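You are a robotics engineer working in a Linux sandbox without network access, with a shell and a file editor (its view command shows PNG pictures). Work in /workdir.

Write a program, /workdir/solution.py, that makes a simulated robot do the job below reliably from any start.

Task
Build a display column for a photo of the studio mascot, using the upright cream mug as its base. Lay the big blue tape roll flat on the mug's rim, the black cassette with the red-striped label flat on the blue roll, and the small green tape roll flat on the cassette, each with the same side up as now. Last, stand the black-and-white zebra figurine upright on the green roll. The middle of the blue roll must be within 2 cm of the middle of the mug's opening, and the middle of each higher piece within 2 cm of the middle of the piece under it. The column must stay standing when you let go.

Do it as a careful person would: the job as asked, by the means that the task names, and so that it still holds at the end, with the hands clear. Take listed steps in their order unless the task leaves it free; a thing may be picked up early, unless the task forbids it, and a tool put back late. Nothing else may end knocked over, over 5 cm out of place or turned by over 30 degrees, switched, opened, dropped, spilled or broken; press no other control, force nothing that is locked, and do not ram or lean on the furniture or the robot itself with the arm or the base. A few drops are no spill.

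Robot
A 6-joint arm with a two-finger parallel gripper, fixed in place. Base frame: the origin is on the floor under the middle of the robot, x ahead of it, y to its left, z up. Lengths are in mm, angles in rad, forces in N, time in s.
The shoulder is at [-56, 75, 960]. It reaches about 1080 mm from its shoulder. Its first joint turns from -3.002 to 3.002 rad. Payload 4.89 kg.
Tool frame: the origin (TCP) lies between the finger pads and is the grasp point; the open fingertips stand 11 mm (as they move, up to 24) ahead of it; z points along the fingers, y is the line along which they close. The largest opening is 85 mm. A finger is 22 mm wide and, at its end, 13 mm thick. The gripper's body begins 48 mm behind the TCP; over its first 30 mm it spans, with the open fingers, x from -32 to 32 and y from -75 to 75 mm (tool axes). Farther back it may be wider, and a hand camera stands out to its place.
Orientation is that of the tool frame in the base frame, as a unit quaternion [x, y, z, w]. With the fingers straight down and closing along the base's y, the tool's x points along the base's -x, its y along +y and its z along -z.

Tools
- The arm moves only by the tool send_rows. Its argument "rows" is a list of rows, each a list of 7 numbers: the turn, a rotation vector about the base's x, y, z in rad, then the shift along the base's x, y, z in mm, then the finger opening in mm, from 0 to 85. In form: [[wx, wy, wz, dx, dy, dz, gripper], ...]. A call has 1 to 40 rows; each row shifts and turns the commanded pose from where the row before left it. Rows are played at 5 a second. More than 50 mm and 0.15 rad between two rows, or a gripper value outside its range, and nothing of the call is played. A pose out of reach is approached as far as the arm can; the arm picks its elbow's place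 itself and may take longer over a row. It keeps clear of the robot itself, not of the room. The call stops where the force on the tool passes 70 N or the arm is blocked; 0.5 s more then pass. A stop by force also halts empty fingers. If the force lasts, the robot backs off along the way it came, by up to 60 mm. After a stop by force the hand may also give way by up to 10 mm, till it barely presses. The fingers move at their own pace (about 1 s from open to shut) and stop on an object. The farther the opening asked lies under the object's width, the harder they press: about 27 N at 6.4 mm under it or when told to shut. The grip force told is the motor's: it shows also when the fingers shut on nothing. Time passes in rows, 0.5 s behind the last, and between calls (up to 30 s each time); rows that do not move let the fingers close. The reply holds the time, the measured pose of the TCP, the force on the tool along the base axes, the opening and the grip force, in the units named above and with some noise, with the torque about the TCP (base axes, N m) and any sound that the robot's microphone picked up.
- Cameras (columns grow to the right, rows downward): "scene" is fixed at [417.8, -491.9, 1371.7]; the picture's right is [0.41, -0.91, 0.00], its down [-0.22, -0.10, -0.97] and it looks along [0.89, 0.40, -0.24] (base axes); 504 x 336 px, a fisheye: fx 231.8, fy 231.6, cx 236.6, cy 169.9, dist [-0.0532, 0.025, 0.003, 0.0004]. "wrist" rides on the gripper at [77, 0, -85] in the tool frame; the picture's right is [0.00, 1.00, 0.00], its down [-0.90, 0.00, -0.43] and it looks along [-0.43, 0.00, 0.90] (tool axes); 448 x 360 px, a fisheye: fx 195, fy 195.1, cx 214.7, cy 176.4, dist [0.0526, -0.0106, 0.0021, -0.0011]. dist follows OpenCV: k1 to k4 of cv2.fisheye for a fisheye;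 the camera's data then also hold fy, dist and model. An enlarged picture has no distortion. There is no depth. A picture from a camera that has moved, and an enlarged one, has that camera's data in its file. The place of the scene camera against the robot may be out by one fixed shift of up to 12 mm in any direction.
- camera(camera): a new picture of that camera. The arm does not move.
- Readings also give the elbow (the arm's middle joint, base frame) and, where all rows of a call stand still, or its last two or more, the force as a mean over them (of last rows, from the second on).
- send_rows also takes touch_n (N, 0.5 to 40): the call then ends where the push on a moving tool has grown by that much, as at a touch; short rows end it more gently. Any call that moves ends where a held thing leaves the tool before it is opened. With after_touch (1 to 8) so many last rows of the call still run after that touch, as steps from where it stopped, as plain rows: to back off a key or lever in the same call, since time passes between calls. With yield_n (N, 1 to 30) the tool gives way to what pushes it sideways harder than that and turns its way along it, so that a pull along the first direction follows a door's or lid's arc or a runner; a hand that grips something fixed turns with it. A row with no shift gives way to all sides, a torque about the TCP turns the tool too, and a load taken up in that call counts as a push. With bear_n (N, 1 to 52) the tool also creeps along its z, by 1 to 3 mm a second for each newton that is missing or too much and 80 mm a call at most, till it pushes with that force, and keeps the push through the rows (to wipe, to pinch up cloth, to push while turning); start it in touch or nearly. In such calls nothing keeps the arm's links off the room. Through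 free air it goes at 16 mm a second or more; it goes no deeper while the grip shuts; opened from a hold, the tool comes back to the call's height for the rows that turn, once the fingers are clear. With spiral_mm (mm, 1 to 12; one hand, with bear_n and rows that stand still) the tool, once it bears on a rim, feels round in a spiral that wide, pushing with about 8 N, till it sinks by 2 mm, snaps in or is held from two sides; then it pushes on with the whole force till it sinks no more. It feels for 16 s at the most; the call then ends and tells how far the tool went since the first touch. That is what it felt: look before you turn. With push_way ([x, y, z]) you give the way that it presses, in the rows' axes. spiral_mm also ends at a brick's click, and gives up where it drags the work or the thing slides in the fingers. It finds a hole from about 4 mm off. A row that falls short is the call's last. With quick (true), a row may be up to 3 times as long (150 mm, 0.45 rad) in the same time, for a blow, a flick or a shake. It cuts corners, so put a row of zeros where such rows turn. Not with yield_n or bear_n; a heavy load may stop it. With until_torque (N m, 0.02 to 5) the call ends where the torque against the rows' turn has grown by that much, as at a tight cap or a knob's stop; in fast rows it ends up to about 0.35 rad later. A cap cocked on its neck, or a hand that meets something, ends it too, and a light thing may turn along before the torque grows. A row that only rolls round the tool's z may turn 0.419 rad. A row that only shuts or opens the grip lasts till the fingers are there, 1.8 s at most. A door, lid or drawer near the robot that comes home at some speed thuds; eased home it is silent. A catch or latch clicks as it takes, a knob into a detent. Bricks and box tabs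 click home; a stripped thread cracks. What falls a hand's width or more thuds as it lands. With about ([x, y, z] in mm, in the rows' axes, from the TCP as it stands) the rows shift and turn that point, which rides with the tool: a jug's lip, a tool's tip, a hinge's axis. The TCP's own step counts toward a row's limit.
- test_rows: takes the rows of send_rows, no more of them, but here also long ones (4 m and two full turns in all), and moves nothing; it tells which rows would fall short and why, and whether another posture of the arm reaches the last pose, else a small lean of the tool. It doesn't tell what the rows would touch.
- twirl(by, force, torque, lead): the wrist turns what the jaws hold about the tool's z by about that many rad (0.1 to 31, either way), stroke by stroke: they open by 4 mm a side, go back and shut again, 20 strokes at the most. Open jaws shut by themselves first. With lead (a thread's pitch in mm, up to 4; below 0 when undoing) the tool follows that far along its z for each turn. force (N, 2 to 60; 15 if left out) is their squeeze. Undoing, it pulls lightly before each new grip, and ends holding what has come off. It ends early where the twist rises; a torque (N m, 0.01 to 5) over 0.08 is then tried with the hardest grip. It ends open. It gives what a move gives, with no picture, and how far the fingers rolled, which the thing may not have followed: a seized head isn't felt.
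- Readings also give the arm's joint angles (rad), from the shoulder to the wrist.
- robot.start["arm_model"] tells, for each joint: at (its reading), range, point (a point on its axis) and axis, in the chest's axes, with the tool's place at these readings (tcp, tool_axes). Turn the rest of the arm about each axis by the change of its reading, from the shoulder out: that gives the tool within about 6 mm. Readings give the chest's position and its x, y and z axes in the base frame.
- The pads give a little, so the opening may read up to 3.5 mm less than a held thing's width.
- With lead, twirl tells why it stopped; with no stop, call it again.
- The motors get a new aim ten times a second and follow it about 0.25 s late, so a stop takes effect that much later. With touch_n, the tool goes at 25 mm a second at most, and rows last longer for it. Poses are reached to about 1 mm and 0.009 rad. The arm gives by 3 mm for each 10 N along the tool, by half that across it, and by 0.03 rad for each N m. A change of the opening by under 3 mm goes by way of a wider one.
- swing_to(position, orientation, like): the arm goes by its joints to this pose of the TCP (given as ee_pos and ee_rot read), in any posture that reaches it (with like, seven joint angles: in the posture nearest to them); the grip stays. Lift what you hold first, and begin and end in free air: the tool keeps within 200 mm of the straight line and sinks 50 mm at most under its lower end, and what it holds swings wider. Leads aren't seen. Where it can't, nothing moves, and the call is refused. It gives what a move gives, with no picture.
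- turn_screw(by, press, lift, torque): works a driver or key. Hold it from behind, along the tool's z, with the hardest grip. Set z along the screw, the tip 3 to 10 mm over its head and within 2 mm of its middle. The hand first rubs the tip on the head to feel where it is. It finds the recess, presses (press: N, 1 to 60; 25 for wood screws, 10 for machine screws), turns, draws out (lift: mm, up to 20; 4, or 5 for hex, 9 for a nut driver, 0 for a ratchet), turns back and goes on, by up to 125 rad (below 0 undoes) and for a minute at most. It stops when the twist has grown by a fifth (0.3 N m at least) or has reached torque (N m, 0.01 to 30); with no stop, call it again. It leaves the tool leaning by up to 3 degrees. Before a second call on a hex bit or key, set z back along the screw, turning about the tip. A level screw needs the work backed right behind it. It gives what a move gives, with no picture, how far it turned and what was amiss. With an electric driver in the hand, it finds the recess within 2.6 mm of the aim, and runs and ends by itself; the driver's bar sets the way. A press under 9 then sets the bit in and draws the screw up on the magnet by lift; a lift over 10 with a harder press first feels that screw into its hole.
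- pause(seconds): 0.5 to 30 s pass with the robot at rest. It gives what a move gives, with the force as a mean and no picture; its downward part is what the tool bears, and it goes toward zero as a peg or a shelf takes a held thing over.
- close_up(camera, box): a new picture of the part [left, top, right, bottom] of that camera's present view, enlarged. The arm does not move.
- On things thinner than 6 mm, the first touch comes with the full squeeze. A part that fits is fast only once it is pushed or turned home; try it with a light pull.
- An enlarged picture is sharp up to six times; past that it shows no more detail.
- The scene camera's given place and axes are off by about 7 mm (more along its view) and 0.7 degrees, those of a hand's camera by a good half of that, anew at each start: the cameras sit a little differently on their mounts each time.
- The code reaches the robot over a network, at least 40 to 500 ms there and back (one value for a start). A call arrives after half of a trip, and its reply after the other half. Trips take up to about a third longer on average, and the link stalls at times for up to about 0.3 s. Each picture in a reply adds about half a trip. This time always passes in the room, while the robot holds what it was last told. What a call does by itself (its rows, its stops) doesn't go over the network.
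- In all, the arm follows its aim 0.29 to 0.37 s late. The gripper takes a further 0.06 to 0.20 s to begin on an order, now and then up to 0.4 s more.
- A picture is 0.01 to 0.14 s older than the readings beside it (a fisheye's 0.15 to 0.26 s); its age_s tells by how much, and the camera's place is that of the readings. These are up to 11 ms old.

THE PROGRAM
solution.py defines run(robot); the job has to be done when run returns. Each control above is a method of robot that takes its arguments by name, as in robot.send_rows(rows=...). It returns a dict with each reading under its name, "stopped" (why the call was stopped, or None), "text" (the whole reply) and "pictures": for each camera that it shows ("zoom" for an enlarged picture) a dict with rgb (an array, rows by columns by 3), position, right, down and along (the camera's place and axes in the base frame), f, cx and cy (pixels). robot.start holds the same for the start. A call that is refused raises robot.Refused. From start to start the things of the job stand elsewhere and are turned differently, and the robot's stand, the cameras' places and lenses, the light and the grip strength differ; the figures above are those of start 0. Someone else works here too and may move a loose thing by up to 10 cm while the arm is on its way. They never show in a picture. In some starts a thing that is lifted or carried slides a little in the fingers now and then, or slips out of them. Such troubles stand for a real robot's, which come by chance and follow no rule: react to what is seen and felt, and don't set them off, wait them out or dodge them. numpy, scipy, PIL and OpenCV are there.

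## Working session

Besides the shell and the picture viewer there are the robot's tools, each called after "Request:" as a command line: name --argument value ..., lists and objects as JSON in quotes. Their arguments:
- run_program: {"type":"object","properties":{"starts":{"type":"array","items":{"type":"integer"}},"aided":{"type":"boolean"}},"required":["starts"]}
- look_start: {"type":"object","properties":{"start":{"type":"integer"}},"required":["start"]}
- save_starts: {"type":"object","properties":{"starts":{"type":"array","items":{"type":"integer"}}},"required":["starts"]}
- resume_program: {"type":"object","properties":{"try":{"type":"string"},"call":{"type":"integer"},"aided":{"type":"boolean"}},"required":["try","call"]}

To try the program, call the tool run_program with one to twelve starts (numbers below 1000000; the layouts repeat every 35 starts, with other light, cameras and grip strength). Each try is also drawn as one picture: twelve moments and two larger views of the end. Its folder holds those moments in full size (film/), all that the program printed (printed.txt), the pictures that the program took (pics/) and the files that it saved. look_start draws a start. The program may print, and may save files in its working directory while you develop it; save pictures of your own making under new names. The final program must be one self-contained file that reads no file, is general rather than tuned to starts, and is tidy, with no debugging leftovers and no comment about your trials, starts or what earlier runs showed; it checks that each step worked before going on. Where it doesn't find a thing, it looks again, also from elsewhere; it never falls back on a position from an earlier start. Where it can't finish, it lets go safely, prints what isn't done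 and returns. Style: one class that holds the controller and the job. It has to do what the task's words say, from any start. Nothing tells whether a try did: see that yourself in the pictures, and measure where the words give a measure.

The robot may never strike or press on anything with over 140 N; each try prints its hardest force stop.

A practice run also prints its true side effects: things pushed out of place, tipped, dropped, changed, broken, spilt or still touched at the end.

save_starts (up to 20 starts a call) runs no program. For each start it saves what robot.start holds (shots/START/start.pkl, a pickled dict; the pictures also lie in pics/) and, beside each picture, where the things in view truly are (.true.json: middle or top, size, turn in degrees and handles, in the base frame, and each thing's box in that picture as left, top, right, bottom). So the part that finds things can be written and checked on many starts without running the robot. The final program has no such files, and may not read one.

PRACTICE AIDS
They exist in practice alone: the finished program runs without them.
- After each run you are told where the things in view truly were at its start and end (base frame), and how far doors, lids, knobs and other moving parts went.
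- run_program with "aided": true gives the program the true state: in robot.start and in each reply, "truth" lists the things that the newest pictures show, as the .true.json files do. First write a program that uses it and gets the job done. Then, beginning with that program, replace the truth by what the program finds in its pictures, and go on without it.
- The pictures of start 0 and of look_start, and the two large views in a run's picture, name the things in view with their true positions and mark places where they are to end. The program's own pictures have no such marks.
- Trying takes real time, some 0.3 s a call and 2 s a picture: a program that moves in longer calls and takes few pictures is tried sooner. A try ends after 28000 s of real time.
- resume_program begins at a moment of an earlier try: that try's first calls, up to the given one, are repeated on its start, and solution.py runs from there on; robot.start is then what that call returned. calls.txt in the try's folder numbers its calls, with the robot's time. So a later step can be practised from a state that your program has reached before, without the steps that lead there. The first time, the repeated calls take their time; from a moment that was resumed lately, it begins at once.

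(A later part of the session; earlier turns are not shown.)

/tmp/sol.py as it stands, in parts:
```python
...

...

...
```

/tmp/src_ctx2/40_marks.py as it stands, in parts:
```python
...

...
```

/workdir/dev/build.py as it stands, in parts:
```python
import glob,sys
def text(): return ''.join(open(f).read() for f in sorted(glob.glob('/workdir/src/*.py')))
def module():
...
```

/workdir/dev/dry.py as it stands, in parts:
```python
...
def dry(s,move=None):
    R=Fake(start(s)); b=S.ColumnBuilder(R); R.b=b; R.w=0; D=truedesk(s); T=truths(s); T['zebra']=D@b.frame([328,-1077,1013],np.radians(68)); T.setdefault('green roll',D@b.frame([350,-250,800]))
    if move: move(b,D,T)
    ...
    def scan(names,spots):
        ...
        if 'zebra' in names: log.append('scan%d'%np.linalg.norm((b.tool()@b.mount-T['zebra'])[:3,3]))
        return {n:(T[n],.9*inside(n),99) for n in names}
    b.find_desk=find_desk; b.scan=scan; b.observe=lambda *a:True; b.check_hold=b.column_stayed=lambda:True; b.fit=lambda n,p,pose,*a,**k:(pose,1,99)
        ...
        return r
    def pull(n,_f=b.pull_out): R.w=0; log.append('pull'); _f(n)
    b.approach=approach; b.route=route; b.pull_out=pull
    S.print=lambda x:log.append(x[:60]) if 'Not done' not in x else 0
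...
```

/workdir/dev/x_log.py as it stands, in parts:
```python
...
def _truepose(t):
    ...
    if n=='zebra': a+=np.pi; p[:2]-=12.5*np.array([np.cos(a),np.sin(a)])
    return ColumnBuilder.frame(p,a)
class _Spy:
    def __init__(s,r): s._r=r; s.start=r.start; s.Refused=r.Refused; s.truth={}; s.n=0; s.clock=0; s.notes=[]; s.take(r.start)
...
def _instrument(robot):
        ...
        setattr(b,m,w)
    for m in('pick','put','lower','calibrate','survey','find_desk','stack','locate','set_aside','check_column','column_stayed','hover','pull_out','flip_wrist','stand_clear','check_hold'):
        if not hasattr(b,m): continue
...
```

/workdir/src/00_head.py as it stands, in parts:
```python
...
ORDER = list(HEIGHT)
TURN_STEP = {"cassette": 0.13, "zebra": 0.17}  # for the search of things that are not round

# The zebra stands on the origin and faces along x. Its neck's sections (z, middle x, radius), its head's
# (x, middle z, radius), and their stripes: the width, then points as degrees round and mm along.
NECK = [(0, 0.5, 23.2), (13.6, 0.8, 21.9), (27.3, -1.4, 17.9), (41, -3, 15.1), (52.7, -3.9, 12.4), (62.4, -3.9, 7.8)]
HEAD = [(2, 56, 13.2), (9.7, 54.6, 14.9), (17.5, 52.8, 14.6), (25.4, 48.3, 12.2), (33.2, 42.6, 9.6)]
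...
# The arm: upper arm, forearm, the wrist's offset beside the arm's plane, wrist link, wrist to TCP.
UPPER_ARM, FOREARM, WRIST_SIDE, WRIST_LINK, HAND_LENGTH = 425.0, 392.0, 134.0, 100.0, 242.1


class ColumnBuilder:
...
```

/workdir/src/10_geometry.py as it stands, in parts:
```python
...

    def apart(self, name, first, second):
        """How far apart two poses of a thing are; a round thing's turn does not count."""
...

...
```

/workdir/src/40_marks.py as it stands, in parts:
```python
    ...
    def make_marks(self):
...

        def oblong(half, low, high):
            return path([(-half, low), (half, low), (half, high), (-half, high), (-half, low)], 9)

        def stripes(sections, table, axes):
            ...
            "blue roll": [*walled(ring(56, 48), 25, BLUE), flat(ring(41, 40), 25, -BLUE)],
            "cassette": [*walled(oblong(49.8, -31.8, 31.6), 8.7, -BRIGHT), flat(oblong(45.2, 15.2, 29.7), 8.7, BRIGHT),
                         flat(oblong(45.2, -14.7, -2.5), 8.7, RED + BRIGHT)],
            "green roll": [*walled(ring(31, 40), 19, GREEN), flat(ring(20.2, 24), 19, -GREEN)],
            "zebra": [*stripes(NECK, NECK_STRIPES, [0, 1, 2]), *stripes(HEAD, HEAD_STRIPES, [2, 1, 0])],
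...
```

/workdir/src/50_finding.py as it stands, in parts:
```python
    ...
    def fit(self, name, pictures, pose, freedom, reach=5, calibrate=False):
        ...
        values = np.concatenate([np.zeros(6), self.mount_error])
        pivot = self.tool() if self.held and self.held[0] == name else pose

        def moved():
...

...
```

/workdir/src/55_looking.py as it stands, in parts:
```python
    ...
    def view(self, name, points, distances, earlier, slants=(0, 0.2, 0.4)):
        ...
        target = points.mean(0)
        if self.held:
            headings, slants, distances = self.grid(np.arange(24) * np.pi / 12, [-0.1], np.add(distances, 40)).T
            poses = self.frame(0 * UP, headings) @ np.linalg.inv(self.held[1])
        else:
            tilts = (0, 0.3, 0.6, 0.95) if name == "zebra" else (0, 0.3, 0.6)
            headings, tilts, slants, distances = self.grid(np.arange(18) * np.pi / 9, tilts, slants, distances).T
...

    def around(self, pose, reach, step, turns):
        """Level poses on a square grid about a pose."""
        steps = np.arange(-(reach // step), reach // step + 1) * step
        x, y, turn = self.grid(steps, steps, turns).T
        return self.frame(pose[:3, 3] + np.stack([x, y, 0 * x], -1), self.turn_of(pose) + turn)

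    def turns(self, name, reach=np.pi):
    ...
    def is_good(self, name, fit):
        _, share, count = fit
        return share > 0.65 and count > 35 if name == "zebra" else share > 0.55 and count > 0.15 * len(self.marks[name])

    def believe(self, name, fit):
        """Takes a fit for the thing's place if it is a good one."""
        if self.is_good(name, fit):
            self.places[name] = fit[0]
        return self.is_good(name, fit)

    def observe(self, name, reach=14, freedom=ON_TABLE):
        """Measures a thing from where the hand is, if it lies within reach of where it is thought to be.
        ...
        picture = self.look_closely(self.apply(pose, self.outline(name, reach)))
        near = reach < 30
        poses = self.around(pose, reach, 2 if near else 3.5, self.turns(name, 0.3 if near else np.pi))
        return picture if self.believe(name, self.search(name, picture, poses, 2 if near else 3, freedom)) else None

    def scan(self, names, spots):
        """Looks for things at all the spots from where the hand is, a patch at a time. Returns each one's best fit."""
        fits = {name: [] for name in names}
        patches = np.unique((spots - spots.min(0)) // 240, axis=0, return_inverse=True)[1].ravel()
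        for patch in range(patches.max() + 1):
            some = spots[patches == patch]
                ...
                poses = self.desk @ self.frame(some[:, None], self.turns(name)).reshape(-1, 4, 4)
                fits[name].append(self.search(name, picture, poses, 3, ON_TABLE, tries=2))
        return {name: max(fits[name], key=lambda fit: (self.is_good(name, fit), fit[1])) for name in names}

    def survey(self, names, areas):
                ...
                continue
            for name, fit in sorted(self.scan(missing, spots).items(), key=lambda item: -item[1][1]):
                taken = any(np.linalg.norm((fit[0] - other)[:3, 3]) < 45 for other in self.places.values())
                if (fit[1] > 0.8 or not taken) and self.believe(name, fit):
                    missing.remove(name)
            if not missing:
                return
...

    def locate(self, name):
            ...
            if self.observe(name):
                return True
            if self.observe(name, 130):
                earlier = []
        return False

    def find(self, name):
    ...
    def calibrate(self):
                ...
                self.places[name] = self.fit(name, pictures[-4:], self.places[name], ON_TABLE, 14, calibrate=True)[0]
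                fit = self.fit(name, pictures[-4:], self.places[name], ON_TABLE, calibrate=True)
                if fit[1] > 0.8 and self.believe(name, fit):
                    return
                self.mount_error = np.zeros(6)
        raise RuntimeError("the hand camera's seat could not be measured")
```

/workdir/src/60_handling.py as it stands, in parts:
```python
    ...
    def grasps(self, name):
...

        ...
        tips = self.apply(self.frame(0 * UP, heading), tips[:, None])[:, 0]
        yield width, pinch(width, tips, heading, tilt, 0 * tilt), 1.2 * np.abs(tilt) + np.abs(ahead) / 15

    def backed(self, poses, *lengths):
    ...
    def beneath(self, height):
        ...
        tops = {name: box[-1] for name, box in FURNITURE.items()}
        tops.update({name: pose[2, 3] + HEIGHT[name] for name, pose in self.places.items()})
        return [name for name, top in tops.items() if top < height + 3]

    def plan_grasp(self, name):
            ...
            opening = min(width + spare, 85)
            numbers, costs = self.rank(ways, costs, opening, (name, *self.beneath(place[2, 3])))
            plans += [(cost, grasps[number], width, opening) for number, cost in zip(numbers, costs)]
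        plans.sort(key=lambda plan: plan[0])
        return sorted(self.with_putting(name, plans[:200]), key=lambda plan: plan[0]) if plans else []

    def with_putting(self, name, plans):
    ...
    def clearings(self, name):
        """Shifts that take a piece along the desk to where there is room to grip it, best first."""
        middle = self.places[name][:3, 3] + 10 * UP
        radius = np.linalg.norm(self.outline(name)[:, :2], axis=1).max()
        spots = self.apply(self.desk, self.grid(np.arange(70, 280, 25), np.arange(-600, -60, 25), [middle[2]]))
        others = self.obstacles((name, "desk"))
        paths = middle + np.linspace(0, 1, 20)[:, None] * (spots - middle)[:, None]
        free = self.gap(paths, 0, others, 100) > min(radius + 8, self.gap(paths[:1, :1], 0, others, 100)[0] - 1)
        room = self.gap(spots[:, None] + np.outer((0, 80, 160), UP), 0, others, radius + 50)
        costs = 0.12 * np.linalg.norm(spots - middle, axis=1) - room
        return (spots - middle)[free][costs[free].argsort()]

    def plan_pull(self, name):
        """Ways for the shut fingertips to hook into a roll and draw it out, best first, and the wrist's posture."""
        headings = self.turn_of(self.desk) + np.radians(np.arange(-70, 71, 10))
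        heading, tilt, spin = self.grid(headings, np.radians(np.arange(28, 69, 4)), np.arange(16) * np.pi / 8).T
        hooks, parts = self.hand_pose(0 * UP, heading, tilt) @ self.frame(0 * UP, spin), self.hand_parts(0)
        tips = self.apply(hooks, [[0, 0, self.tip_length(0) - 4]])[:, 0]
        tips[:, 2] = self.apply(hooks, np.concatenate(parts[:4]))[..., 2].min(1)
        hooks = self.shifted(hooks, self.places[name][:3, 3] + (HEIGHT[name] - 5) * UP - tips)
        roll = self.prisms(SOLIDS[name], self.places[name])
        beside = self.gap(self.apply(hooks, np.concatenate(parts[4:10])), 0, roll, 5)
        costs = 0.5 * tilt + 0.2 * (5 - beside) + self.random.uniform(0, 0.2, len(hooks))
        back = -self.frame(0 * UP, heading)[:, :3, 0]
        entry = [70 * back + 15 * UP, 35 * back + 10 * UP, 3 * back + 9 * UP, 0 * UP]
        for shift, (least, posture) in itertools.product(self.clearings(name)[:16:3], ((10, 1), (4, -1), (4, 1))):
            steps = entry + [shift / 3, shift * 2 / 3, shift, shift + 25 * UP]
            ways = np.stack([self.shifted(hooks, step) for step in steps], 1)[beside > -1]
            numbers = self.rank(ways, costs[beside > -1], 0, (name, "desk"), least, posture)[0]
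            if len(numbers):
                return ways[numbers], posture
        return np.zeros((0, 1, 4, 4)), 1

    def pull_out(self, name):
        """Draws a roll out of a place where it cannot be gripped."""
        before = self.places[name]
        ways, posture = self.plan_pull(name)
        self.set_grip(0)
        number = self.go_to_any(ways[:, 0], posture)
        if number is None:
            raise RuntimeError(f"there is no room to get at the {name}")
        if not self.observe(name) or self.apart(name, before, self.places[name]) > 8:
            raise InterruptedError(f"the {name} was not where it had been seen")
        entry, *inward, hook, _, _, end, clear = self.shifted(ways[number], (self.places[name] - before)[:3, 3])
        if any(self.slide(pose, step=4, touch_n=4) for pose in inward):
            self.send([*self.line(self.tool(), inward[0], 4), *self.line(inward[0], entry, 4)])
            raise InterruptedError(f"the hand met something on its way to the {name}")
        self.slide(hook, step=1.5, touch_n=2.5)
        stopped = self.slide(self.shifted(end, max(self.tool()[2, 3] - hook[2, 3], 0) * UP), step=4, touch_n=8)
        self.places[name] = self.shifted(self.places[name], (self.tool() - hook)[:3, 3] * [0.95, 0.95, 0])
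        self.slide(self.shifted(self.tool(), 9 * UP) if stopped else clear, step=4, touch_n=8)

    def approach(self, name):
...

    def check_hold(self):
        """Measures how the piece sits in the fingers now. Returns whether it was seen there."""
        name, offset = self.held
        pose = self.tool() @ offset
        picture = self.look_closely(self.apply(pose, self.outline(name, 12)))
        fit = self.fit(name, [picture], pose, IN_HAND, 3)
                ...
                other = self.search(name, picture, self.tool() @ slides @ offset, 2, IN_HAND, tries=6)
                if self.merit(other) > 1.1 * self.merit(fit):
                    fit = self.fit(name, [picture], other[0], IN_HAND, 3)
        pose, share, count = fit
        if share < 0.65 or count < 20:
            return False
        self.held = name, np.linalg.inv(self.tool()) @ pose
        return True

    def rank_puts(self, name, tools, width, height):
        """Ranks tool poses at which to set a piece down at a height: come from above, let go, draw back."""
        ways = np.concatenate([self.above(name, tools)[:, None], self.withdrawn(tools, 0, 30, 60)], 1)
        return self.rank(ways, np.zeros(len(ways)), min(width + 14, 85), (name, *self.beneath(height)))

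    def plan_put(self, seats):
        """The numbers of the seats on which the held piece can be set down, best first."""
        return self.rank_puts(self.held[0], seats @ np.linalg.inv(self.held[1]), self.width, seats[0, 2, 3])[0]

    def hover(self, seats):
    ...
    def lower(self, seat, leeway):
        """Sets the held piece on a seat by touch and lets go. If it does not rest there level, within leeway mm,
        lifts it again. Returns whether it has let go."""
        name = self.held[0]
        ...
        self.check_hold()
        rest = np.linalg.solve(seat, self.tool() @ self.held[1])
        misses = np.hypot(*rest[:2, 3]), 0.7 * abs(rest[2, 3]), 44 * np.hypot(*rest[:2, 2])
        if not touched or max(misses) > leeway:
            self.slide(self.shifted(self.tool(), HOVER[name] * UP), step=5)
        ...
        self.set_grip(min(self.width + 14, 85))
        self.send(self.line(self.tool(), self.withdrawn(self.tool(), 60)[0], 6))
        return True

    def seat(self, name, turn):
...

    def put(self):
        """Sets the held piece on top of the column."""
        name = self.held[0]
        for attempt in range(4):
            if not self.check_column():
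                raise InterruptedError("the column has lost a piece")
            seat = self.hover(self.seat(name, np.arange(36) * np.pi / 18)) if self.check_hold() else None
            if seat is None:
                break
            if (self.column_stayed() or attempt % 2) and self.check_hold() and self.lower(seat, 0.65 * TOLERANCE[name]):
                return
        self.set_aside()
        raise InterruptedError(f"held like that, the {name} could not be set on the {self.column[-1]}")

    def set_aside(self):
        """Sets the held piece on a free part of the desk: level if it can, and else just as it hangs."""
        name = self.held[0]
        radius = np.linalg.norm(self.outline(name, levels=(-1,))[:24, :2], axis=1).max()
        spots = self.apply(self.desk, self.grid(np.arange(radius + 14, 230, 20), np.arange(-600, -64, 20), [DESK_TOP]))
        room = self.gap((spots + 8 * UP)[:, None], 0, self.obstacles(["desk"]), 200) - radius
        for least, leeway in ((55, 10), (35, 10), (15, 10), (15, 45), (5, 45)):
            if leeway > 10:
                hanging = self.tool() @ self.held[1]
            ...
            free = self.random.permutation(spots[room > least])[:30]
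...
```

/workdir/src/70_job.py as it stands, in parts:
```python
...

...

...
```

View /tmp/o.png

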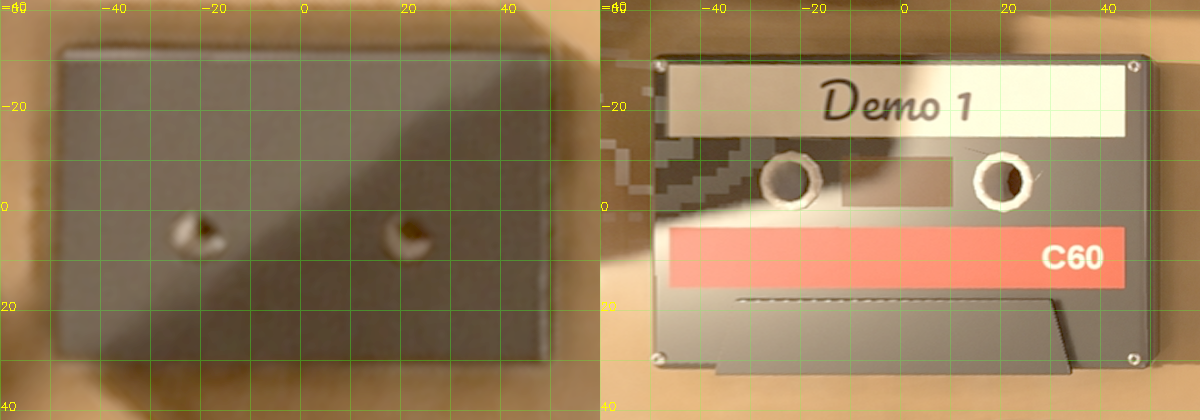

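```bash
cd /workdir/dev; cp -r ../src /tmp/src_ctx5; cat > /tmp/e1.py <<'E'
import sys; sys.path.insert(0,'/tmp'); from ed import sub
sub('00_head.py','''TURN_STEP = {"cassette": 0.13, "zebra": 0.17}  # for the search of things that are not round
''','''TURN_STEP = {"cassette": 0.13, "zebra": 0.17}  # for the search of things that are not round

# The cassette turned over in its place, about its long axis and about its short one.
UPTURNED = np.array([[[side, 0, 0, 0], [0, -side, 0, 0], [0, 0, -1, 8.7], [0, 0, 0, 1]] for side in (1, -1)])
''')
sub('40_marks.py','''        def oblong(half, low, high):
            return path([(-half, low), (half, low), (half, high), (-half, high), (-half, low)], 9)
''','''        def oblong(half, low, high, spacing):
            return path([(-half, low), (half, low), (half, high), (-half, high), (-half, low)], spacing)
''')
sub('40_marks.py','''            "cassette": [*walled(oblong(49.8, -31.8, 31.6), 8.7, -BRIGHT), flat(oblong(45.2, 15.2, 29.7), 8.7, BRIGHT),
                         flat(oblong(45.2, -14.7, -2.5), 8.7, RED + BRIGHT)],
''','''            "cassette": [*walled(oblong(49.8, -31.8, 31.6, 7.8), 8.7, -BRIGHT),
                         flat(oblong(45.2, 15.2, 29.7, 6), 8.7, BRIGHT),
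                         flat(oblong(45.2, -14.7, -2.5, 4), 8.7, RED + BRIGHT)],
''')
sub('50_finding.py','''self.held[0] == name else pose
''','''self.held[0] == name else self.frame(pose[:3, 3])
''')
sub('55_looking.py','''        """Level poses on a square grid about a pose."""
        steps = np.arange(-(reach // step), reach // step + 1) * step
        x, y, turn = self.grid(steps, steps, turns).T
        return self.frame(pose[:3, 3] + np.stack([x, y, 0 * x], -1), self.turn_of(pose) + turn)
''','''        """A pose shifted over a level square grid and turned about the vertical."""
        steps = np.arange(-(reach // step), reach // step + 1) * step
        x, y, turn = self.grid(steps, steps, turns).T
        return self.frame(pose[:3, 3] + np.stack([x, y, 0 * x], -1), turn) @ self.shifted(pose, -pose[:3, 3])
''')
sub('55_looking.py','''        _, share, count = fit
        return share > 0.65 and count > 35 if name == "zebra" else share > 0.55 and count > 0.15 * len(self.marks[name])
''','''        pose, share, count = fit
        least_share, least_count = (0.8, 22) if self.is_upturned(name, pose) else GOOD_FIT[name]
        return share > least_share and count > least_count

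    def sight(self, name, picture, poses, span, freedom, tries=3):
        """Searches for a thing at the poses, right side up before upside down. Returns the first good fit, if any."""
        sides = [np.eye(4), *UPTURNED] if name == "cassette" else [np.eye(4)]
        for side in sorted(sides, key=lambda side: self.is_upturned(name, poses[0] @ side)):
            fit = self.search(name, picture, poses @ side, span, freedom, tries)
            if self.is_good(name, fit):
                return fit
        return None
''')
sub('55_looking.py','''    def believe(self, name, fit):
        """Takes a fit for the thing's place if it is a good one."""
        if self.is_good(name, fit):
            self.places[name] = fit[0]
        return self.is_good(name, fit)

''','')
sub('55_looking.py','''        near = reach < 30
        poses = self.around(pose, reach, 2 if near else 3.5, self.turns(name, 0.3 if near else np.pi))
        return picture if self.believe(name, self.search(name, picture, poses, 2 if near else 3, freedom)) else None
''','''        if reach < 30:
            fit = self.sight(name, picture, self.around(pose, reach, 2, self.turns(name, 0.3)), 2, freedom)
        else:
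            level = self.frame([*pose[:2, 3], self.span(name, pose)[0]])
            fit = self.sight(name, picture, self.around(level, reach, 3.5, self.turns(name)), 3, freedom)
        if fit is None:
            return None
        self.places[name] = fit[0]
        return picture
''')
sub('55_looking.py','''        """Looks for things at all the spots from where the hand is, a patch at a time. Returns each one's best fit."""
        fits = {name: [] for name in names}
''','''        """Looks for things at all the spots from where the hand is, a patch at a time.
        Returns the names and the good fits, best first."""
        found = []
''')
sub('55_looking.py','''                fits[name].append(self.search(name, picture, poses, 3, ON_TABLE, tries=2))
        return {name: max(fits[name], key=lambda fit: (self.is_good(name, fit), fit[1])) for name in names}
''','''                found.append((name, self.sight(name, picture, poses, 3, ON_TABLE, tries=2)))
        return sorted([item for item in found if item[1]], key=lambda item: -self.merit(item[1]))
''')
sub('55_looking.py','''            for name, fit in sorted(self.scan(missing, spots).items(), key=lambda item: -item[1][1]):
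                taken = any(np.linalg.norm((fit[0] - other)[:3, 3]) < 45 for other in self.places.values())
                if (fit[1] > 0.8 or not taken) and self.believe(name, fit):
                    missing.remove(name)
''','''            for name, (pose, share, _) in self.scan(missing, spots):
                taken = any(np.linalg.norm((pose - other)[:3, 3]) < 45 for other in self.places.values())
                if name in missing and (share > 0.8 or not taken):
                    self.places[name] = pose
                    missing.remove(name)
''')
sub('55_looking.py','''                fit = self.fit(name, pictures[-4:], self.places[name], ON_TABLE, calibrate=True)
                if fit[1] > 0.8 and self.believe(name, fit):
                    return
''','''                pose, share, _ = self.fit(name, pictures[-4:], self.places[name], ON_TABLE, calibrate=True)
                if share > 0.8:
                    self.places[name] = pose
                    return
''')
sub('00_head.py','''
# The cassette turned over''','''
# A fit is believed if more than this share of the marks in view, and more than this number, lie on their edges.
GOOD_FIT = {"mug": (0.55, 19), "blue roll": (0.55, 20), "cassette": (0.62, 36), "green roll": (0.55, 15),
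            "zebra": (0.65, 35)}

# The cassette turned over''')
sub('10_geometry.py','''    def apart(self, name, first, second):''','''    def span(self, name, pose):
        """The heights of a thing's lowest and highest points."""
        heights = self.apply(pose, self.outline(name))[:, 2]
        return heights.min(), heights.max()

    @staticmethod
    def is_upturned(name, pose):
        return name == "cassette" and pose[2, 2] < -0.2

    def apart(self, name, first, second):''')
E
python3 /tmp/e1.py; cat > /tmp/q3.py <<'E'
import sys; sys.path.insert(0,'/workdir/dev')
from view import *; import build
S=build.module(); np.set_printoptions(suppress=True,precision=2)
up=[];fl=[];fl2=[];up2=[]
for d in sorted(glob.glob('/workdir/runs/02[0134]*')):
    tag=d.split('/')[-1]; b,recs=run(tag,S)
    for k,r in enumerate(recs):
        t=r['truth'].get('cassette')
        if not t or r['desk'] is None or k<11 or (r['held'] and r['held'][0]=='cassette') or not any(f[0]=='cassette' for f in r['fits']) or len(r['column'])>3: continue
        p=restore(b,r); P=truepose(t); b.places.pop('cassette',None)
        if t['tilt'] not in(0,180): continue
        f=b.fit('cassette',[p],P,S.ON_TABLE,3); g=b.fit('cassette',[p],P@S.UPTURNED[0],S.ON_TABLE,3)
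        if t['tilt']==0: up.append((round(f[1],2),f[2],tag[1:]+':%d'%k)); up2.append(round(g[1],2))
        else: fl.append((round(f[1],2),f[2],round(g[1],2),g[2],tag[4:]+':%d'%k))
print(len(up),sorted(x for x in up if x[1]>15)[:10]); print(np.percentile(up2,[5,25,50])); print([x for x in fl if x[3]>8])
E
python3 /tmp/q3.py
```

```text
198 [(np.float64(0.71), 34, '24_start19:29'), (np.float64(0.72), 23, '20_start27:40'), (np.float64(0.73), 22, '24_start19:50'), (np.float64(0.73), 90, '24_start19:31'), (np.float64(0.75), 40, '24_start16:37'), (np.float64(0.76), 94, '21_start34:41'), (np.float64(0.78), 25, '23_start21:76'), (np.float64(0.78), 29, '20_start5:37'), (np.float64(0.8), 77, '23_start32:37'), (np.float64(0.81), 17, '23_start12:42')]
[0.   0.62 0.72]
[(np.float64(0.47), 58, np.float64(0.9), 36, 'start21:36'), (np.float64(0.5), 53, np.float64(0.96), 27, 'start21:40'), (np.float64(0.31), 38, np.float64(0.55), 21, 'start21:41'), (np.float64(0.29), 36, np.float64(0.65), 26, 'start21:42'), (np.float64(0.31), 39, np.float64(0.65), 26, 'start21:43'), (np.float64(0.28), 35, np.float64(0.78), 31, 'start21:45'), (np.float64(0.29), 30, np.float64(0.7), 21, 'start21:46'), (np.float64(0.5), 47, np.float64(0.92), 24, 'start21:47'), (np.float64(0.46), 46, np.float64(0.85), 22, 'start21:48'), (np.float64(0.32), 27, np.float64(0.94), 17, 'start21:49'), (np.float64(0.38), 37, np.float64(1.0), 26, 'start21:50'), (np.float64(0.35), 37, np.float64(0.96), 27, 'start21:51'), (np.float64(0.35), 37, np.float64(0.93), 26, 'start21:52'), (np.float64(0.31), 38, np.float64(0.78), 31, 'start21:53'), (np.float64(0.34), 42, np.float64(0.62), 25, 'start21:54'), (np.float64(0.18), 22, np.float64(0.3), 12, 'start21:55'), (np.float64(0.31), 38, np.float64(0.72), 29, 'start21:56'), (np.float64(0.34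), 42, np.float64(0.62), 25, 'start21:57'), (np.float64(0.38), 47, np.float64(0.78), 31, 'start21:58'), (np.float64(0.25), 31, np.float64(0.52), 21, 'start21:59'), (np.float64(0.31), 39, np.float64(0.98), 39, 'start21:60'), (np.float64(0.34), 42, np.float64(0.65), 26, 'start21:61'), (np.float64(0.39), 48, np.float64(0.68), 27, 'start21:62'), (np.float64(0.38), 47, np.float64(0.7), 28, 'start21:63'), (np.float64(0.36), 45, np.float64(0.65), 26, 'start21:64'), (np.float64(0.35), 43, np.float64(0.6), 24, 'start21:65'), (np.float64(0.29), 36, np.float64(0.78), 31, 'start21:66'), (np.float64(0.23), 29, np.float64(0.57), 23, 'start21:67'), (np.float64(0.53), 35, np.float64(0.77), 17, 'start7:25'), (np.float64(0.34), 22, np.float64(1.0), 22, 'start7:26'), (np.float64(0.58), 32, np.float64(0.85), 17, 'start7:27'), (np.float64(0.37), 20, np.float64(1.0), 20, 'start7:28'), (np.float64(0.31), 30, np.float64(0.67), 18, 'start7:29'), (np.float64(0.46), 45, np.float64(0.96), 26, 'start7:30'), (np.float64(0.3), 25, np.float64(0.83), 20, 'start7:31'), (np.float64(0.29), 27, np.float64(0.93), 25, 'start7:32'), (np.float64(0.39), 22, np.float64(1.0), 22, 'start7:33'), (np.float64(0.39), 22, np.float64(1.0), 22, 'start7:34'), (np.float64(0.38), 12, np.float64(1.0), 12, 'start7:35'), (np.float64(0.39), 22, np.float64(1.0), 22, 'start7:36'), (np.float64(0.41), 18, np.float64(1.0), 15, 'start7:37'), (np.float64(0.28), 21, np.float64(0.91), 21, 'start7:39'), (np.float64(0.27), 20, np.float64(0.91), 21, 'start7:40'), (np.float64(0.31), 23, np.float64(0.87), 20, 'start7:41'), (np.float64(0.53), 39, np.float64(1.0), 23, 'start7:42'), (np.float64(0.38), 23, np.float64(1.0), 19, 'start7:43'), (np.float64(0.41), 38, np.float64(0.88), 21, 'start7:45'), (np.float64(0.46), 43, np.float64(0.84), 21, 'start7:46'),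 (np.float64(0.45), 42, np.float64(0.84), 21, 'start7:48'), (np.float64(0.48), 34, np.float64(0.78), 14, 'start7:49')]
```

```bash
cd /workdir/dev; cat > /tmp/q4.py <<'E'
import sys; sys.path.insert(0,'/workdir/dev')
from view import *; import build
S=build.module(); np.set_printoptions(suppress=True,precision=2)
combos=[(1,0),(1,.5),(1,1),(.6,.7),(.5,1.2),(0,1)]; R={c:{'desk':[],'column':[],'held':[],'flip':[],'flipasup':[],'err':[]} for c in combos}
for d in sorted(glob.glob('/workdir/runs/02[134]*')):
    tag=d.split('/')[-1]; b,recs=run(tag,S); M=b.marks['cassette']; edge=M[:,4].any(-1)
    for k,r in enumerate(recs):
        t=r['truth'].get('cassette')
        if not t or r['desk'] is None or k<11 or not any(f[0]=='cassette' for f in r['fits']) or len(r['column'])>3: continue
        p=restore(b,r); P=truepose(t); b.places.pop('cassette',None); held=r['held'] and r['held'][0]=='cassette'
        if t['tilt'] not in(0,1,180): continue
        for c in combos:
            M[edge,5]=-c[0]*S.BRIGHT+c[1]*S.PALE
            f=b.fit('cassette',[p],P,S.IN_HAND if held else S.ON_TABLE,3)
            if f[2]<15: continue
            if t['tilt']<5:
                R[c]['held' if held else 'column' if P[2,3]>850 else 'desk'].append(f[1]); R[c]['err'].append(np.linalg.norm((f[0]-P)[:3,3]))
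            else:
                g=b.fit('cassette',[p],P@S.UPTURNED[0],S.ON_TABLE,3); R[c]['flip'].append(g[1]); R[c]['flipasup'].append(1-f[1])
for c in combos: print(c,*['%s %s'%(k,np.percentile(v,[50,95] if k=='err' else [3,20,50])) for k,v in R[c].items()])
E
python3 /tmp/q4.py
```

```text
(1, 0) desk [0.78 0.88 0.94] column [0.77 0.85 0.88] held [0.82 0.86 0.9 ] flip [0.54 0.65 0.84] flipasup [0.47 0.55 0.65] err [0.72 1.77]
(1, 0.5) desk [0.85 0.92 0.98] column [0.62 0.77 0.82] held [0.8  0.86 0.89] flip [0.67 0.88 1.  ] flipasup [0.45 0.51 0.62] err [0.73 1.63]
(1, 1) desk [0.84 0.93 0.98] column [0.6  0.73 0.83] held [0.8  0.84 0.89] flip [0.69 0.79 0.93] flipasup [0.45 0.53 0.62] err [0.75 1.6 ]
(0.6, 0.7) desk [0.81 0.91 0.95] column [0.59 0.73 0.82] held [0.81 0.83 0.88] flip [0.62 0.69 0.9 ] flipasup [0.46 0.53 0.64] err [0.77 1.65]
(0.5, 1.2) desk [0.78 0.89 0.93] column [0.59 0.76 0.83] held [0.79 0.83 0.87] flip [0.5  0.7  0.86] flipasup [0.46 0.56 0.64] err [0.78 1.76]
(0, 1) desk [0.79 0.86 0.92] column [0.59 0.74 0.82] held [0.8  0.82 0.87] flip [0.46 0.64 0.82] flipasup [0.53 0.58 0.65] err [0.86 1.98]
```

```bash
cd /workdir/dev; cat > /tmp/e2.py <<'E'
import sys; sys.path.insert(0,'/tmp'); from ed import sub
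sub('40_marks.py','oblong(49.8, -31.8, 31.6, 7.8), 8.7, -BRIGHT)','oblong(49.8, -31.8, 31.6, 7.8), 8.7, 0.35 * PALE - BRIGHT)')
sub('55_looking.py','(0.8, 22) if self.is_upturned','(0.75, 20) if self.is_upturned')
f='60_handling.py'
sub(f,'''        yield width, pinch(width, tips, heading, tilt, 0 * tilt), 1.2 * np.abs(tilt) + np.abs(ahead) / 15
''','''        poses = pinch(width, tips, heading, tilt, 0 * tilt)
        if self.is_upturned(name, self.places[name]):
            yield width, UPTURNED[0] @ poses, np.abs(tilt - 0.6) + 1.5 * ((tilt < 0.35) | (ahead > -20))
        else:
            yield width, poses, 1.2 * np.abs(tilt) + np.abs(ahead) / 15
''')
sub(f,'''        tops.update({name: pose[2, 3] + HEIGHT[name] for name, pose in self.places.items()})
''','''        tops.update({name: self.span(name, pose)[1] for name, pose in self.places.items()})
''')
sub(f,'''(name, *self.beneath(place[2, 3])))
''','''(name, *self.beneath(self.span(name, place)[0])))
''')
sub(f,'''        return sorted(self.with_putting(name, plans[:200]), key=lambda plan: plan[0]) if plans else []
''','''        if plans and not self.is_upturned(name, place):
            plans = sorted(self.with_putting(name, plans[:200]), key=lambda plan: plan[0])
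        return plans
''')
sub(f,'''        middle = self.places[name][:3, 3] + 10 * UP
        radius = np.linalg.norm(self.outline(name)[:, :2], axis=1).max()
        spots = self.apply(self.desk, self.grid(np.arange(70, 280, 25), np.arange(-600, -60, 25), [middle[2]]))
        others = self.obstacles((name, "desk"))
        paths = middle + np.linspace(0, 1, 20)[:, None] * (spots - middle)[:, None]
        free = self.gap(paths, 0, others, 100) > min(radius + 8, self.gap(paths[:1, :1], 0, others, 100)[0] - 1)
        room = self.gap(spots[:, None] + np.outer((0, 80, 160), UP), 0, others, radius + 50)
        costs = 0.12 * np.linalg.norm(spots - middle, axis=1) - room
        return (spots - middle)[free][costs[free].argsort()]
''','''        rim = self.apply(self.places[name], self.outline(name, levels=(0,)))
        middle, others = rim.mean(0), self.obstacles((name, "desk"))
        spots = self.apply(self.desk, self.grid(np.arange(70, 280, 25), np.arange(-600, -60, 25), [middle[2]]))
        paths = rim + np.linspace(0, 1, 20)[:, None, None] * (spots - middle)[:, None, None]
        free = self.gap(paths.reshape(len(spots), -1, 3), 0, others, 9) > self.gap(rim[None], 0, others, 9)[0] - 3
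        room = self.gap(spots[:, None] + np.outer((0, 80, 160), UP), 0, others, self.radius(name) + 60)
        costs = 0.12 * np.linalg.norm(spots - middle, axis=1) - room
        return (spots - middle)[free][costs[free].argsort()]
''')
sub('10_geometry.py','''    def span(self, name, pose):''','''    def radius(self, name):
        return np.linalg.norm(self.outline(name)[:, :2], axis=1).max()

    def span(self, name, pose):''')
old=open('/workdir/src/'+f).read()
a=old.index('    def plan_pull'); b=old.index('    def check_hold')
new='''    def plan_pull(self, name):
        """Ways for the shut fingertips to draw a piece out, best first, and the wrist's posture for them.
        They hook into a roll, and they bear on the cassette's face."""
        place, parts = self.places[name], self.hand_parts(0)
        if name == "cassette":
            spots, sinks, tilts = self.apply(place, self.grid((-30, 0, 30), (-12, 12), [4.5])), 0.5, np.arange(0, 61, 15)
        else:
            spots, sinks, tilts = place[None, :3, 3], 5, np.arange(4, 69, 4)
        spot, heading, tilt, spin = self.grid(
            range(len(spots)), np.arange(18) * np.pi / 9, np.radians(tilts), np.arange(12) * np.pi / 6).T
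        hooks = self.hand_pose(0 * UP, heading, tilt) @ self.frame(0 * UP, spin)
        tips = self.apply(hooks, [[0, 0, self.tip_length(0) - 4]])[:, 0]
        tips[:, 2] = self.apply(hooks, np.concatenate(parts[:4]))[..., 2].min(1)
        spots = spots * [1, 1, 0] + (self.span(name, place)[1] - sinks) * UP
        hooks = self.shifted(hooks, spots[spot.astype(int)] - tips)
        beside = self.gap(self.apply(hooks, np.concatenate(parts[4:10])), 0, self.prisms(SOLIDS[name], place), 5)
        costs = 0.5 * tilt + 0.2 * (5 - beside) + self.random.uniform(0, 0.2, len(hooks))
        back = -hooks[:, :3, 2] * np.where(tilt > 0.45, [[1], [1], [0.2]], 1).T
        entry = [70 * back + 6 * UP, 35 * back + 7 * UP, 3 * back + 8 * UP, 0 * UP]
        for shift, (least, posture) in itertools.product(self.clearings(name)[:16:3], ((10, 1), (4, -1), (4, 1))):
            steps = entry + [shift / 3, shift * 2 / 3, shift, shift + 25 * UP]
            ways = np.stack([self.shifted(hooks, step) for step in steps], 1)[beside > -1]
            numbers = self.rank(ways, costs[beside > -1], 0, (name, "desk"), least, posture)[0]
            if len(numbers):
                return ways[numbers], posture
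        return np.zeros((0, 1, 4, 4)), 1

    def pull_out(self, name):
        """Draws a piece out of a place where it cannot be gripped well. Returns whether there was a way to."""
        before = self.places[name]
        ways, posture = self.plan_pull(name)
        self.set_grip(0)
        number = self.go_to_any(ways[:, 0], posture)
        if number is None:
            return False
        if not self.observe(name) or self.apart(name, before, self.places[name]) > 8:
            raise InterruptedError(f"the {name} was not where it had been seen")
        entry, *inward, hook, _, _, end, _ = self.shifted(ways[number], (self.places[name] - before)[:3, 3])
        if any(self.slide(pose, step=4, touch_n=4) for pose in inward):
            self.send([*self.line(self.tool(), inward[0], 4), *self.line(inward[0], entry, 4)])
            raise InterruptedError(f"the hand met something on its way to the {name}")
        if name == "cassette":
            self.slide(self.shifted(hook, -4 * UP), step=0.6, touch_n=2.5)
            self.slide(self.shifted(self.tool(), (end - hook)[:3, 3]), step=4, bear_n=4, push_way=[0, 0, -1])
        else:
            self.slide(hook, step=1.5, touch_n=2.5)
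            self.slide(self.shifted(self.tool(), (end - hook)[:3, 3]), step=4, touch_n=8)
        self.places[name] = self.shifted(self.places[name], (self.tool() - hook)[:3, 3] * [0.95, 0.95, 0])
        self.slide(self.shifted(self.tool(), 12 * UP), step=4, touch_n=8)
        return True

    def approach(self, name):
        """Brings the open fingers up to a piece. Returns the grasp and the width for which they stand ready."""
        for attempt in range(4):
            before, plans = self.places[name], self.plan_grasp(name)
            awkward = not plans or (plans[0][0] > 4.5 and attempt == 0)
            if awkward and name != "zebra" and before[2, 3] < DESK_TOP + 12 and self.pull_out(name):
                self.find(name)
                continue
            number = self.go_to_any([self.backed(before @ plan[1], 65)[0] for plan in plans[:8]])
            if number is None:
                distance = np.linalg.norm(before[:3, 3] - self.base)
                if distance > REACH:
                    raise RuntimeError(f"the {name} is out of the arm's reach, {distance:.0f} mm from the shoulder")
                raise InterruptedError(f"there is no room to get at the {name}")
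            _, grasp, width, opening = plans[number]
            self.set_grip(opening)
            if not self.observe(name):
                self.find(name)
            elif self.apart(name, before, self.places[name]) < 7:
                return grasp, width
        raise InterruptedError(f"the {name} could not be measured from close by")

    def pick(self, name):
        """Grips a piece and lifts it clear."""
        grasp, width = self.approach(name)
        before, entry = self.places[name], self.tool()
        near, ready = self.withdrawn(before @ grasp, 46, 4)
        stopped = self.slide(near, step=8) or self.slide(ready, step=4, touch_n=5)
        if stopped or not self.observe(name) or self.apart(name, before, self.places[name]) > 7 or not self.take(
                name, grasp, width):
            self.send([*self.line(self.tool(), near, 6), *self.line(near, entry, 6)])
            raise InterruptedError(f"the {name} was not between the fingers")

    def take(self, name, grasp, width):
        """Shuts the fingers on a piece that is between them and lifts it. Returns whether they have met it."""
        opening = self.grip
        self.slide(self.places[name] @ grasp, step=3, exact=True)
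        self.set_grip(width + 7)
        self.set_grip(0)
        self.width = self.reading["opening"]
        if abs(self.width - width) > 7:
            self.set_grip(opening)
            return False
        self.held = name, np.linalg.inv(self.tool()) @ self.places.pop(name)
        lifted = self.shifted(self.tool(), 12 * UP)
        self.send([*self.line(self.tool(), lifted, 4), *self.line(lifted, self.backed(lifted, 30)[0], 8)])
        self.check_hold()
        return True

'''
open('/workdir/src/'+f,'w').write(old[:a]+new+old[b:])
sub(f,'self.merit(other) > 1.1 * self.merit(fit)','self.merit(other) > 1.17 * self.merit(fit)')
sub(f,'share < 0.65 or count < 20','share < 0.62 or count < 18')
sub(f,'''        return self.rank_puts(self.held[0], seats @ np.linalg.inv(self.held[1]), self.width, seats[0, 2, 3])[0]
''','''        name, offset = self.held
        return self.rank_puts(name, seats @ np.linalg.inv(offset), self.width, self.span(name, seats[0])[0])[0]
''')
sub(f,'''        """Sets the held piece on a seat by touch and lets go. If it does not rest there level, within leeway mm,
        lifts it again. Returns whether it has let go."""''','''        """Sets the held piece on a seat by touch and opens the fingers. If it does not rest there within leeway mm,
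        lifts it again. Returns whether it has let go."""''')
sub(f,'''        rest = np.linalg.solve(seat, self.tool() @ self.held[1])
        misses = np.hypot(*rest[:2, 3]), 0.7 * abs(rest[2, 3]), 44 * np.hypot(*rest[:2, 2])
''','''        rest = self.tool() @ self.held[1]
        miss, lean = (rest - seat)[:3, 3], rest[:2, :3] @ seat[2, :3]
        misses = np.hypot(*miss[:2]), 0.7 * abs(miss[2]), 44 * np.hypot(*lean)
''')
sub(f,'''        self.send(self.line(self.tool(), self.withdrawn(self.tool(), 60)[0], 6))
        return True
''','''        return True

    def draw_back(self):
        self.send(self.line(self.tool(), self.withdrawn(self.tool(), 60)[0], 6))
''')
old=open('/workdir/src/'+f).read()
a=old.index('    def put(self)')
new='''    def put(self):
        """Sets the held piece on top of the column."""
        name = self.held[0]
        for attempt in range(4):
            if attempt and not self.check_column():
                raise InterruptedError("the column has lost a piece")
            seat = self.hover(self.seat(name, np.arange(36) * np.pi / 18)) if self.check_hold() else None
            if seat is None:
                break
            if (self.column_stayed() or attempt % 2) and self.check_hold() and self.lower(seat, 0.65 * TOLERANCE[name]):
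                return self.draw_back()
        self.set_aside()
        raise InterruptedError(f"held like that, the {name} could not be set on the {self.column[-1]}")

    def free_seats(self, name, room):
        """Level poses on the desk, with so much room around the piece, at up to thirty spots near the hand."""
        radius = self.radius(name)
        spots = self.apply(self.desk, self.grid(np.arange(radius + 14, 230, 20), np.arange(-600, -64, 20), [DESK_TOP]))
        spots = spots[self.gap((spots + 20 * UP)[:, None], 0, self.obstacles(["desk"]), 200) > radius + room]
        far = np.linalg.norm(spots - self.tool()[:3, 3], axis=1) + self.random.uniform(0, 200, len(spots))
        return self.frame(spots[far.argsort()[:30], None], np.arange(12) * np.pi / 6).reshape(-1, 4, 4)

    def set_aside(self):
        """Sets the held piece on a free part of the desk: flat if it can, and else just as it hangs."""
        name = self.held[0]
        for room, leeway in ((55, 10), (35, 10), (15, 10), (15, 45), (5, 45)):
            hanging = self.tool() @ self.held[1]
            if leeway > 10:
                lie = self.shifted(hanging, -hanging[:3, 3] * [1, 1, 0] - self.span(name, hanging)[0] * UP)
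            else:
                lie = UPTURNED[0] if self.is_upturned(name, hanging) else np.eye(4)
            seats = self.free_seats(name, room) @ lie
            seat = self.hover(seats) if len(seats) else None
            if seat is not None:
                self.check_hold()
                if self.lower(seat, leeway):
                    return self.draw_back()
        raise RuntimeError(f"the {name} could not be set down on the desk")

    def turn_over(self):
        """Stands the upturned cassette on its end, swings the fingers over to its top side and takes it again."""
        name, offset = self.held
        below = np.linalg.inv(offset)
        over = np.diag([1, 1, -1, 1]) @ self.shifted(below, -8.7 * UP) @ np.diag([-1, 1, 1, 1])
        end = np.sign(below[0, 2])
        swing = np.array([below, *self.line(below, over, 110)])
        for room in (60, 30, 5) if abs(below[0, 2]) > 0.25 and end * below[0, 3] < -12 else ():
            seats = self.free_seats(name, room) @ self.nudge(np.array([0, 0, 50, 0, end * np.pi / 2, 0]))
            ways = seats[:, None] @ swing
            ways = np.concatenate([self.above(name, ways[:, :1]), ways, self.backed(ways[:, -1], 45)], 1)
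            numbers = self.rank(ways, np.zeros(len(ways)), 78, (name, "desk"), 8)[0]
            number = self.go_to_any(ways[numbers, 0])
            if number is not None and self.check_hold() and self.lower(seats[numbers[number]], 3):
                self.send(self.line(self.tool(), self.places[name] @ over, 12))
                if self.observe(name) and self.take(name, over, self.width):
                    return
                self.draw_back()
                raise InterruptedError(f"the {name} did not stay on its end")
        self.set_aside()
        raise InterruptedError(f"held like that, the {name} could not be turned over")
'''
open('/workdir/src/'+f,'w').write(old[:a]+new)
sub('00_head.py','''HAND_LENGTH = 425.0, 392.0, 134.0, 100.0, 242.1
''','''HAND_LENGTH = 425.0, 392.0, 134.0, 100.0, 242.1
REACH = 1118  # from the shoulder to the farthest thing that the fingertips can still grip
''')
f='70_job.py'
sub(f,'''        """How far a piece is from where it belongs on the column."""
        place = self.places[name]
        return np.linalg.norm((place - self.seat(name, self.turn_of(place)))[:3, 3])
''','''        """How far a piece is from where and how it belongs on the column."""
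        place = self.places[name]
        return self.apart(name, place, self.seat(name, self.turn_of(place)))
''')
sub(f,'''        if self.held:
            self.put()
''','''        if self.held:
            if name == "cassette" and self.held[1][2, 2] > 0:
                self.turn_over()
            self.put()
''')
sub(f,'''        troubles = 0
        while len(self.column) < len(ORDER):
            try:
                self.stack(ORDER[len(self.column)])
                if len(self.column) == len(ORDER):
                    self.check_column()
            except InterruptedError as trouble:
                troubles += 1
                if troubles > 12:
                    raise
                print(f"Trying again: {trouble}.")
''','''        self.stack_all()

    def stack_all(self):
        """Stacks piece after piece. After any trouble it looks at the column and goes on from what it sees."""
        for _ in range(14):
            try:
                self.check_column()
                for name in ORDER[len(self.column):]:
                    self.stack(name)
                if self.check_column():
                    return
            except InterruptedError as trouble:
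                print(f"Trying again: {trouble}.")
        raise RuntimeError("too many things went wrong")
''')
E
python3 /tmp/e2.py; sed -i "s/'set_aside','check_column'/'set_aside','turn_over','check_column'/" x_log.py
python3 - <<'E'
s=open('/workdir/dev/dry.py').read()
s=s.replace("return {n:(T[n],.9*inside(n),99) for n in names}","return [(n,(T[n],.9,99)) for n in names if inside(n)]").replace("log.append('pull'); _f(n)","log.append('pull'); return _f(n)")
s=s.replace("    b.approach=approach;","    def turn(_f=b.turn_over): log.append('turn'); _f(); log.append('t%.0f'%np.degrees(np.arccos(-b.held[1][2,2])))\n    b.turn_over=turn; b.approach=approach;")
s=s.replace("T=truths(s);","T=truths(s%35);")
open('/workdir/dev/dry.py','w').write(s)
s=open('/workdir/dev/x_log.py').read()
s=s.replace("    return ColumnBuilder.frame(p,a)\n","    return ColumnBuilder.frame(p,a)@(UPTURNED[0] if n=='cassette' and t['tilt']>170 else np.eye(4))\n")
open('/workdir/dev/x_log.py','w').write(s)
E
cat > /tmp/d1.py <<'E'
import sys; sys.path.insert(0,'/workdir/dev')
from dry import *
def flip(b,D,T): T['cassette']=T['cassette']@S.UPTURNED[0]
def at(tag,k):
    def f(b,D,T):
        r=run(tag,S)[1][k]; T['cassette']=truepose(r['truth']['cassette'])
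        if r['truth']['cassette']['tilt']>170: flip(b,D,T)
    return f
a=sys.argv[1]
if a=='0': dry(7,at('024_start7',45)); dry(21,at('024_start21',57)); dry(22,at('024_start22',24)); dry(0,flip)
else:
    for s in (27,11,23,5): dry(s,flip)
E
python3 /tmp/d1.py 0 & python3 /tmp/d1.py 1; wait
```

```text
27 | blue t0 | cass t146 | turn | t34 | pull | gree t0 | scan393 | zebr t65 w44 h-90 d12 | The column stands. | sim286 cpu28
11 | blue t0 | cass t157 | turn | Trying again: held like that, the cassette could not be turn | cass t157 | turn | Trying again: held like that, the cassette could not be turn | cass t157 | turn | Trying again: held like that, the cassette could not be turn | cass t157 | turn | Trying again: held like that, the cassette could not be turn | cass t157 | turn | Trying again: held like that, the cassette could not be turn | cass t157 | turn | Trying again: held like that, the cassette could not be turn | cass t157 | turn | Trying again: held like that, the cassette could not be turn | cass t157 | turn | Trying again: held like that, the cassette could not be turn | cass t157 | turn | Trying again: held like that, the cassette could not be turn | cass t157 | turn | Trying again: held like that, the cassette could not be turn | cass t157 | turn | Trying again: held like that, the cassette could not be turn | cass t157 | turn | Trying again: held like that, the cassette could not be turn | cass t157 | turn | Trying again: held like that, the cassette could not be turn | cass t157 | turn | Trying again: held like that, the cassette could not be turn | Stopped: too many things went wrong. | sim650 cpu30
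23 | blue t0 | NOROUTE | cass t146 | turn | t34 | pull | gree t0 | scan401 | zebr t65 w44 h-65 d12 | The column stands. | sim287 cpu44
5 | blue t0 | cass t146 | turn | t34 | pull | gree t17 | scan401 | zebr t0 w34 h0 d-24 | The column stands. | sim252 cpu37
Still running in the background as job /tmp/bash_jobs.1000/5f379a14220a (pid 6141).
```

```bash
cat /tmp/bash_jobs.1000/5f379a14220a/stdout | cut -c1-300 | tail -5; kill -- -$(cat /tmp/bash_jobs.1000/5f379a14220a/pid); cd /workdir/dev; cat > /tmp/d2.py <<'E'
import sys; sys.path.insert(0,'/workdir/dev')
from view import *; import build,time
S=build.module(); np.set_printoptions(suppress=True,precision=1)
for tag,k in(('024_start7',45),('024_start21',57),('024_start22',26)):
    b,recs=run(tag,S); r=recs[min(k,len(recs)-1)]; restore(b,r); t=r['truth']['cassette']; P=truepose(t)
    b.places['cassette']=P@S.UPTURNED[0] if t['tilt']>170 else P; D=np.linalg.inv(b.desk)
    print(tag,{n:((D@p)[:3,3],round(np.degrees(b.turn_of(D@p)))) for n,p in b.places.items()})
    t=time.time(); pl=b.plan_grasp('cassette'); print(len(pl),[round(p[0],1) for p in pl[:3]],time.time()-t)
    t=time.time(); c=b.clearings('cassette'); print(len(c),c[:16:3]@b.desk[:3,:3],time.time()-t,flush=True)
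E
timeout 200 python3 /tmp/d2.py
```

```text
27 | blue t0 | cass t146 | turn | t34 | pull | gree t0 | scan393 | zebr t65 w44 h-90 d12 | The column stands. | sim286 cpu28
11 | blue t0 | cass t157 | turn | Trying again: held like that, the cassette could not be turn | cass t157 | turn | Trying again: held like that, the cassette could not be turn | cass t157 | turn | Trying again: held like that, the cassette could not be turn | cass t157 | turn | Trying again: held l
23 | blue t0 | NOROUTE | cass t146 | turn | t34 | pull | gree t0 | scan401 | zebr t65 w44 h-65 d12 | The column stands. | sim287 cpu44
5 | blue t0 | cass t146 | turn | t34 | pull | gree t17 | scan401 | zebr t0 w34 h0 d-24 | The column stands. | sim252 cpu37
024_start7 {'green roll': (array([ 208.8, -380.8,  800. ]), -6), 'mug': (array([  66.4, -462.6,  800. ]), -10), 'blue roll': (array([  66.9, -462.7,  895. ]), 55), 'cassette': (array([ 149.9, -464.7,  808.7]), -107)}
0 [] 0.2571578025817871
7 [[ 20.1 -10.3  -0. ]
 [ -4.9 -10.3  -0. ]
 [-79.9 -10.3  -0. ]] 0.11049962043762207
024_start21 {'green roll': (array([ 400.6, -317.3,  800. ]), 0), 'mug': (array([ 129.6, -499.2,  800. ]), 4), 'blue roll': (array([ 129.4, -498.5,  895. ]), 5), 'cassette': (array([ 249.1, -216.7,  808.7]), 135)}
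34 [np.float64(4.7), np.float64(4.8), np.float64(4.9)] 0.2968282699584961
89 [[-154.1   16.7    0. ]
 [-179.1   16.7    0. ]
 [-179.1   66.7    0. ]
 [-179.1   -8.3    0. ]
 [ -79.1   -8.3    0. ]
 [-154.1   66.7    0. ]] 0.05139589309692383
024_start22 {'green roll': (array([ 378.6, -272.9,  800. ]), -4), 'mug': (array([ 115.5, -451.5,  800. ]), 14), 'cassette': (array([ 271.4, -270.2,  800. ]), -86), 'blue roll': (array([ 115.4, -452. ,  895. ]), 45)}
0 [] 0.10393667221069336
79 [[-151.4   45.2   -0. ]
 [-176.4   45.2   -0. ]
 [-201.4   45.2   -0. ]
 [-201.4  145.2   -0. ]
 [ -76.4   20.2   -0. ]
 [-176.4  120.2   -0. ]] 0.04562091827392578
```

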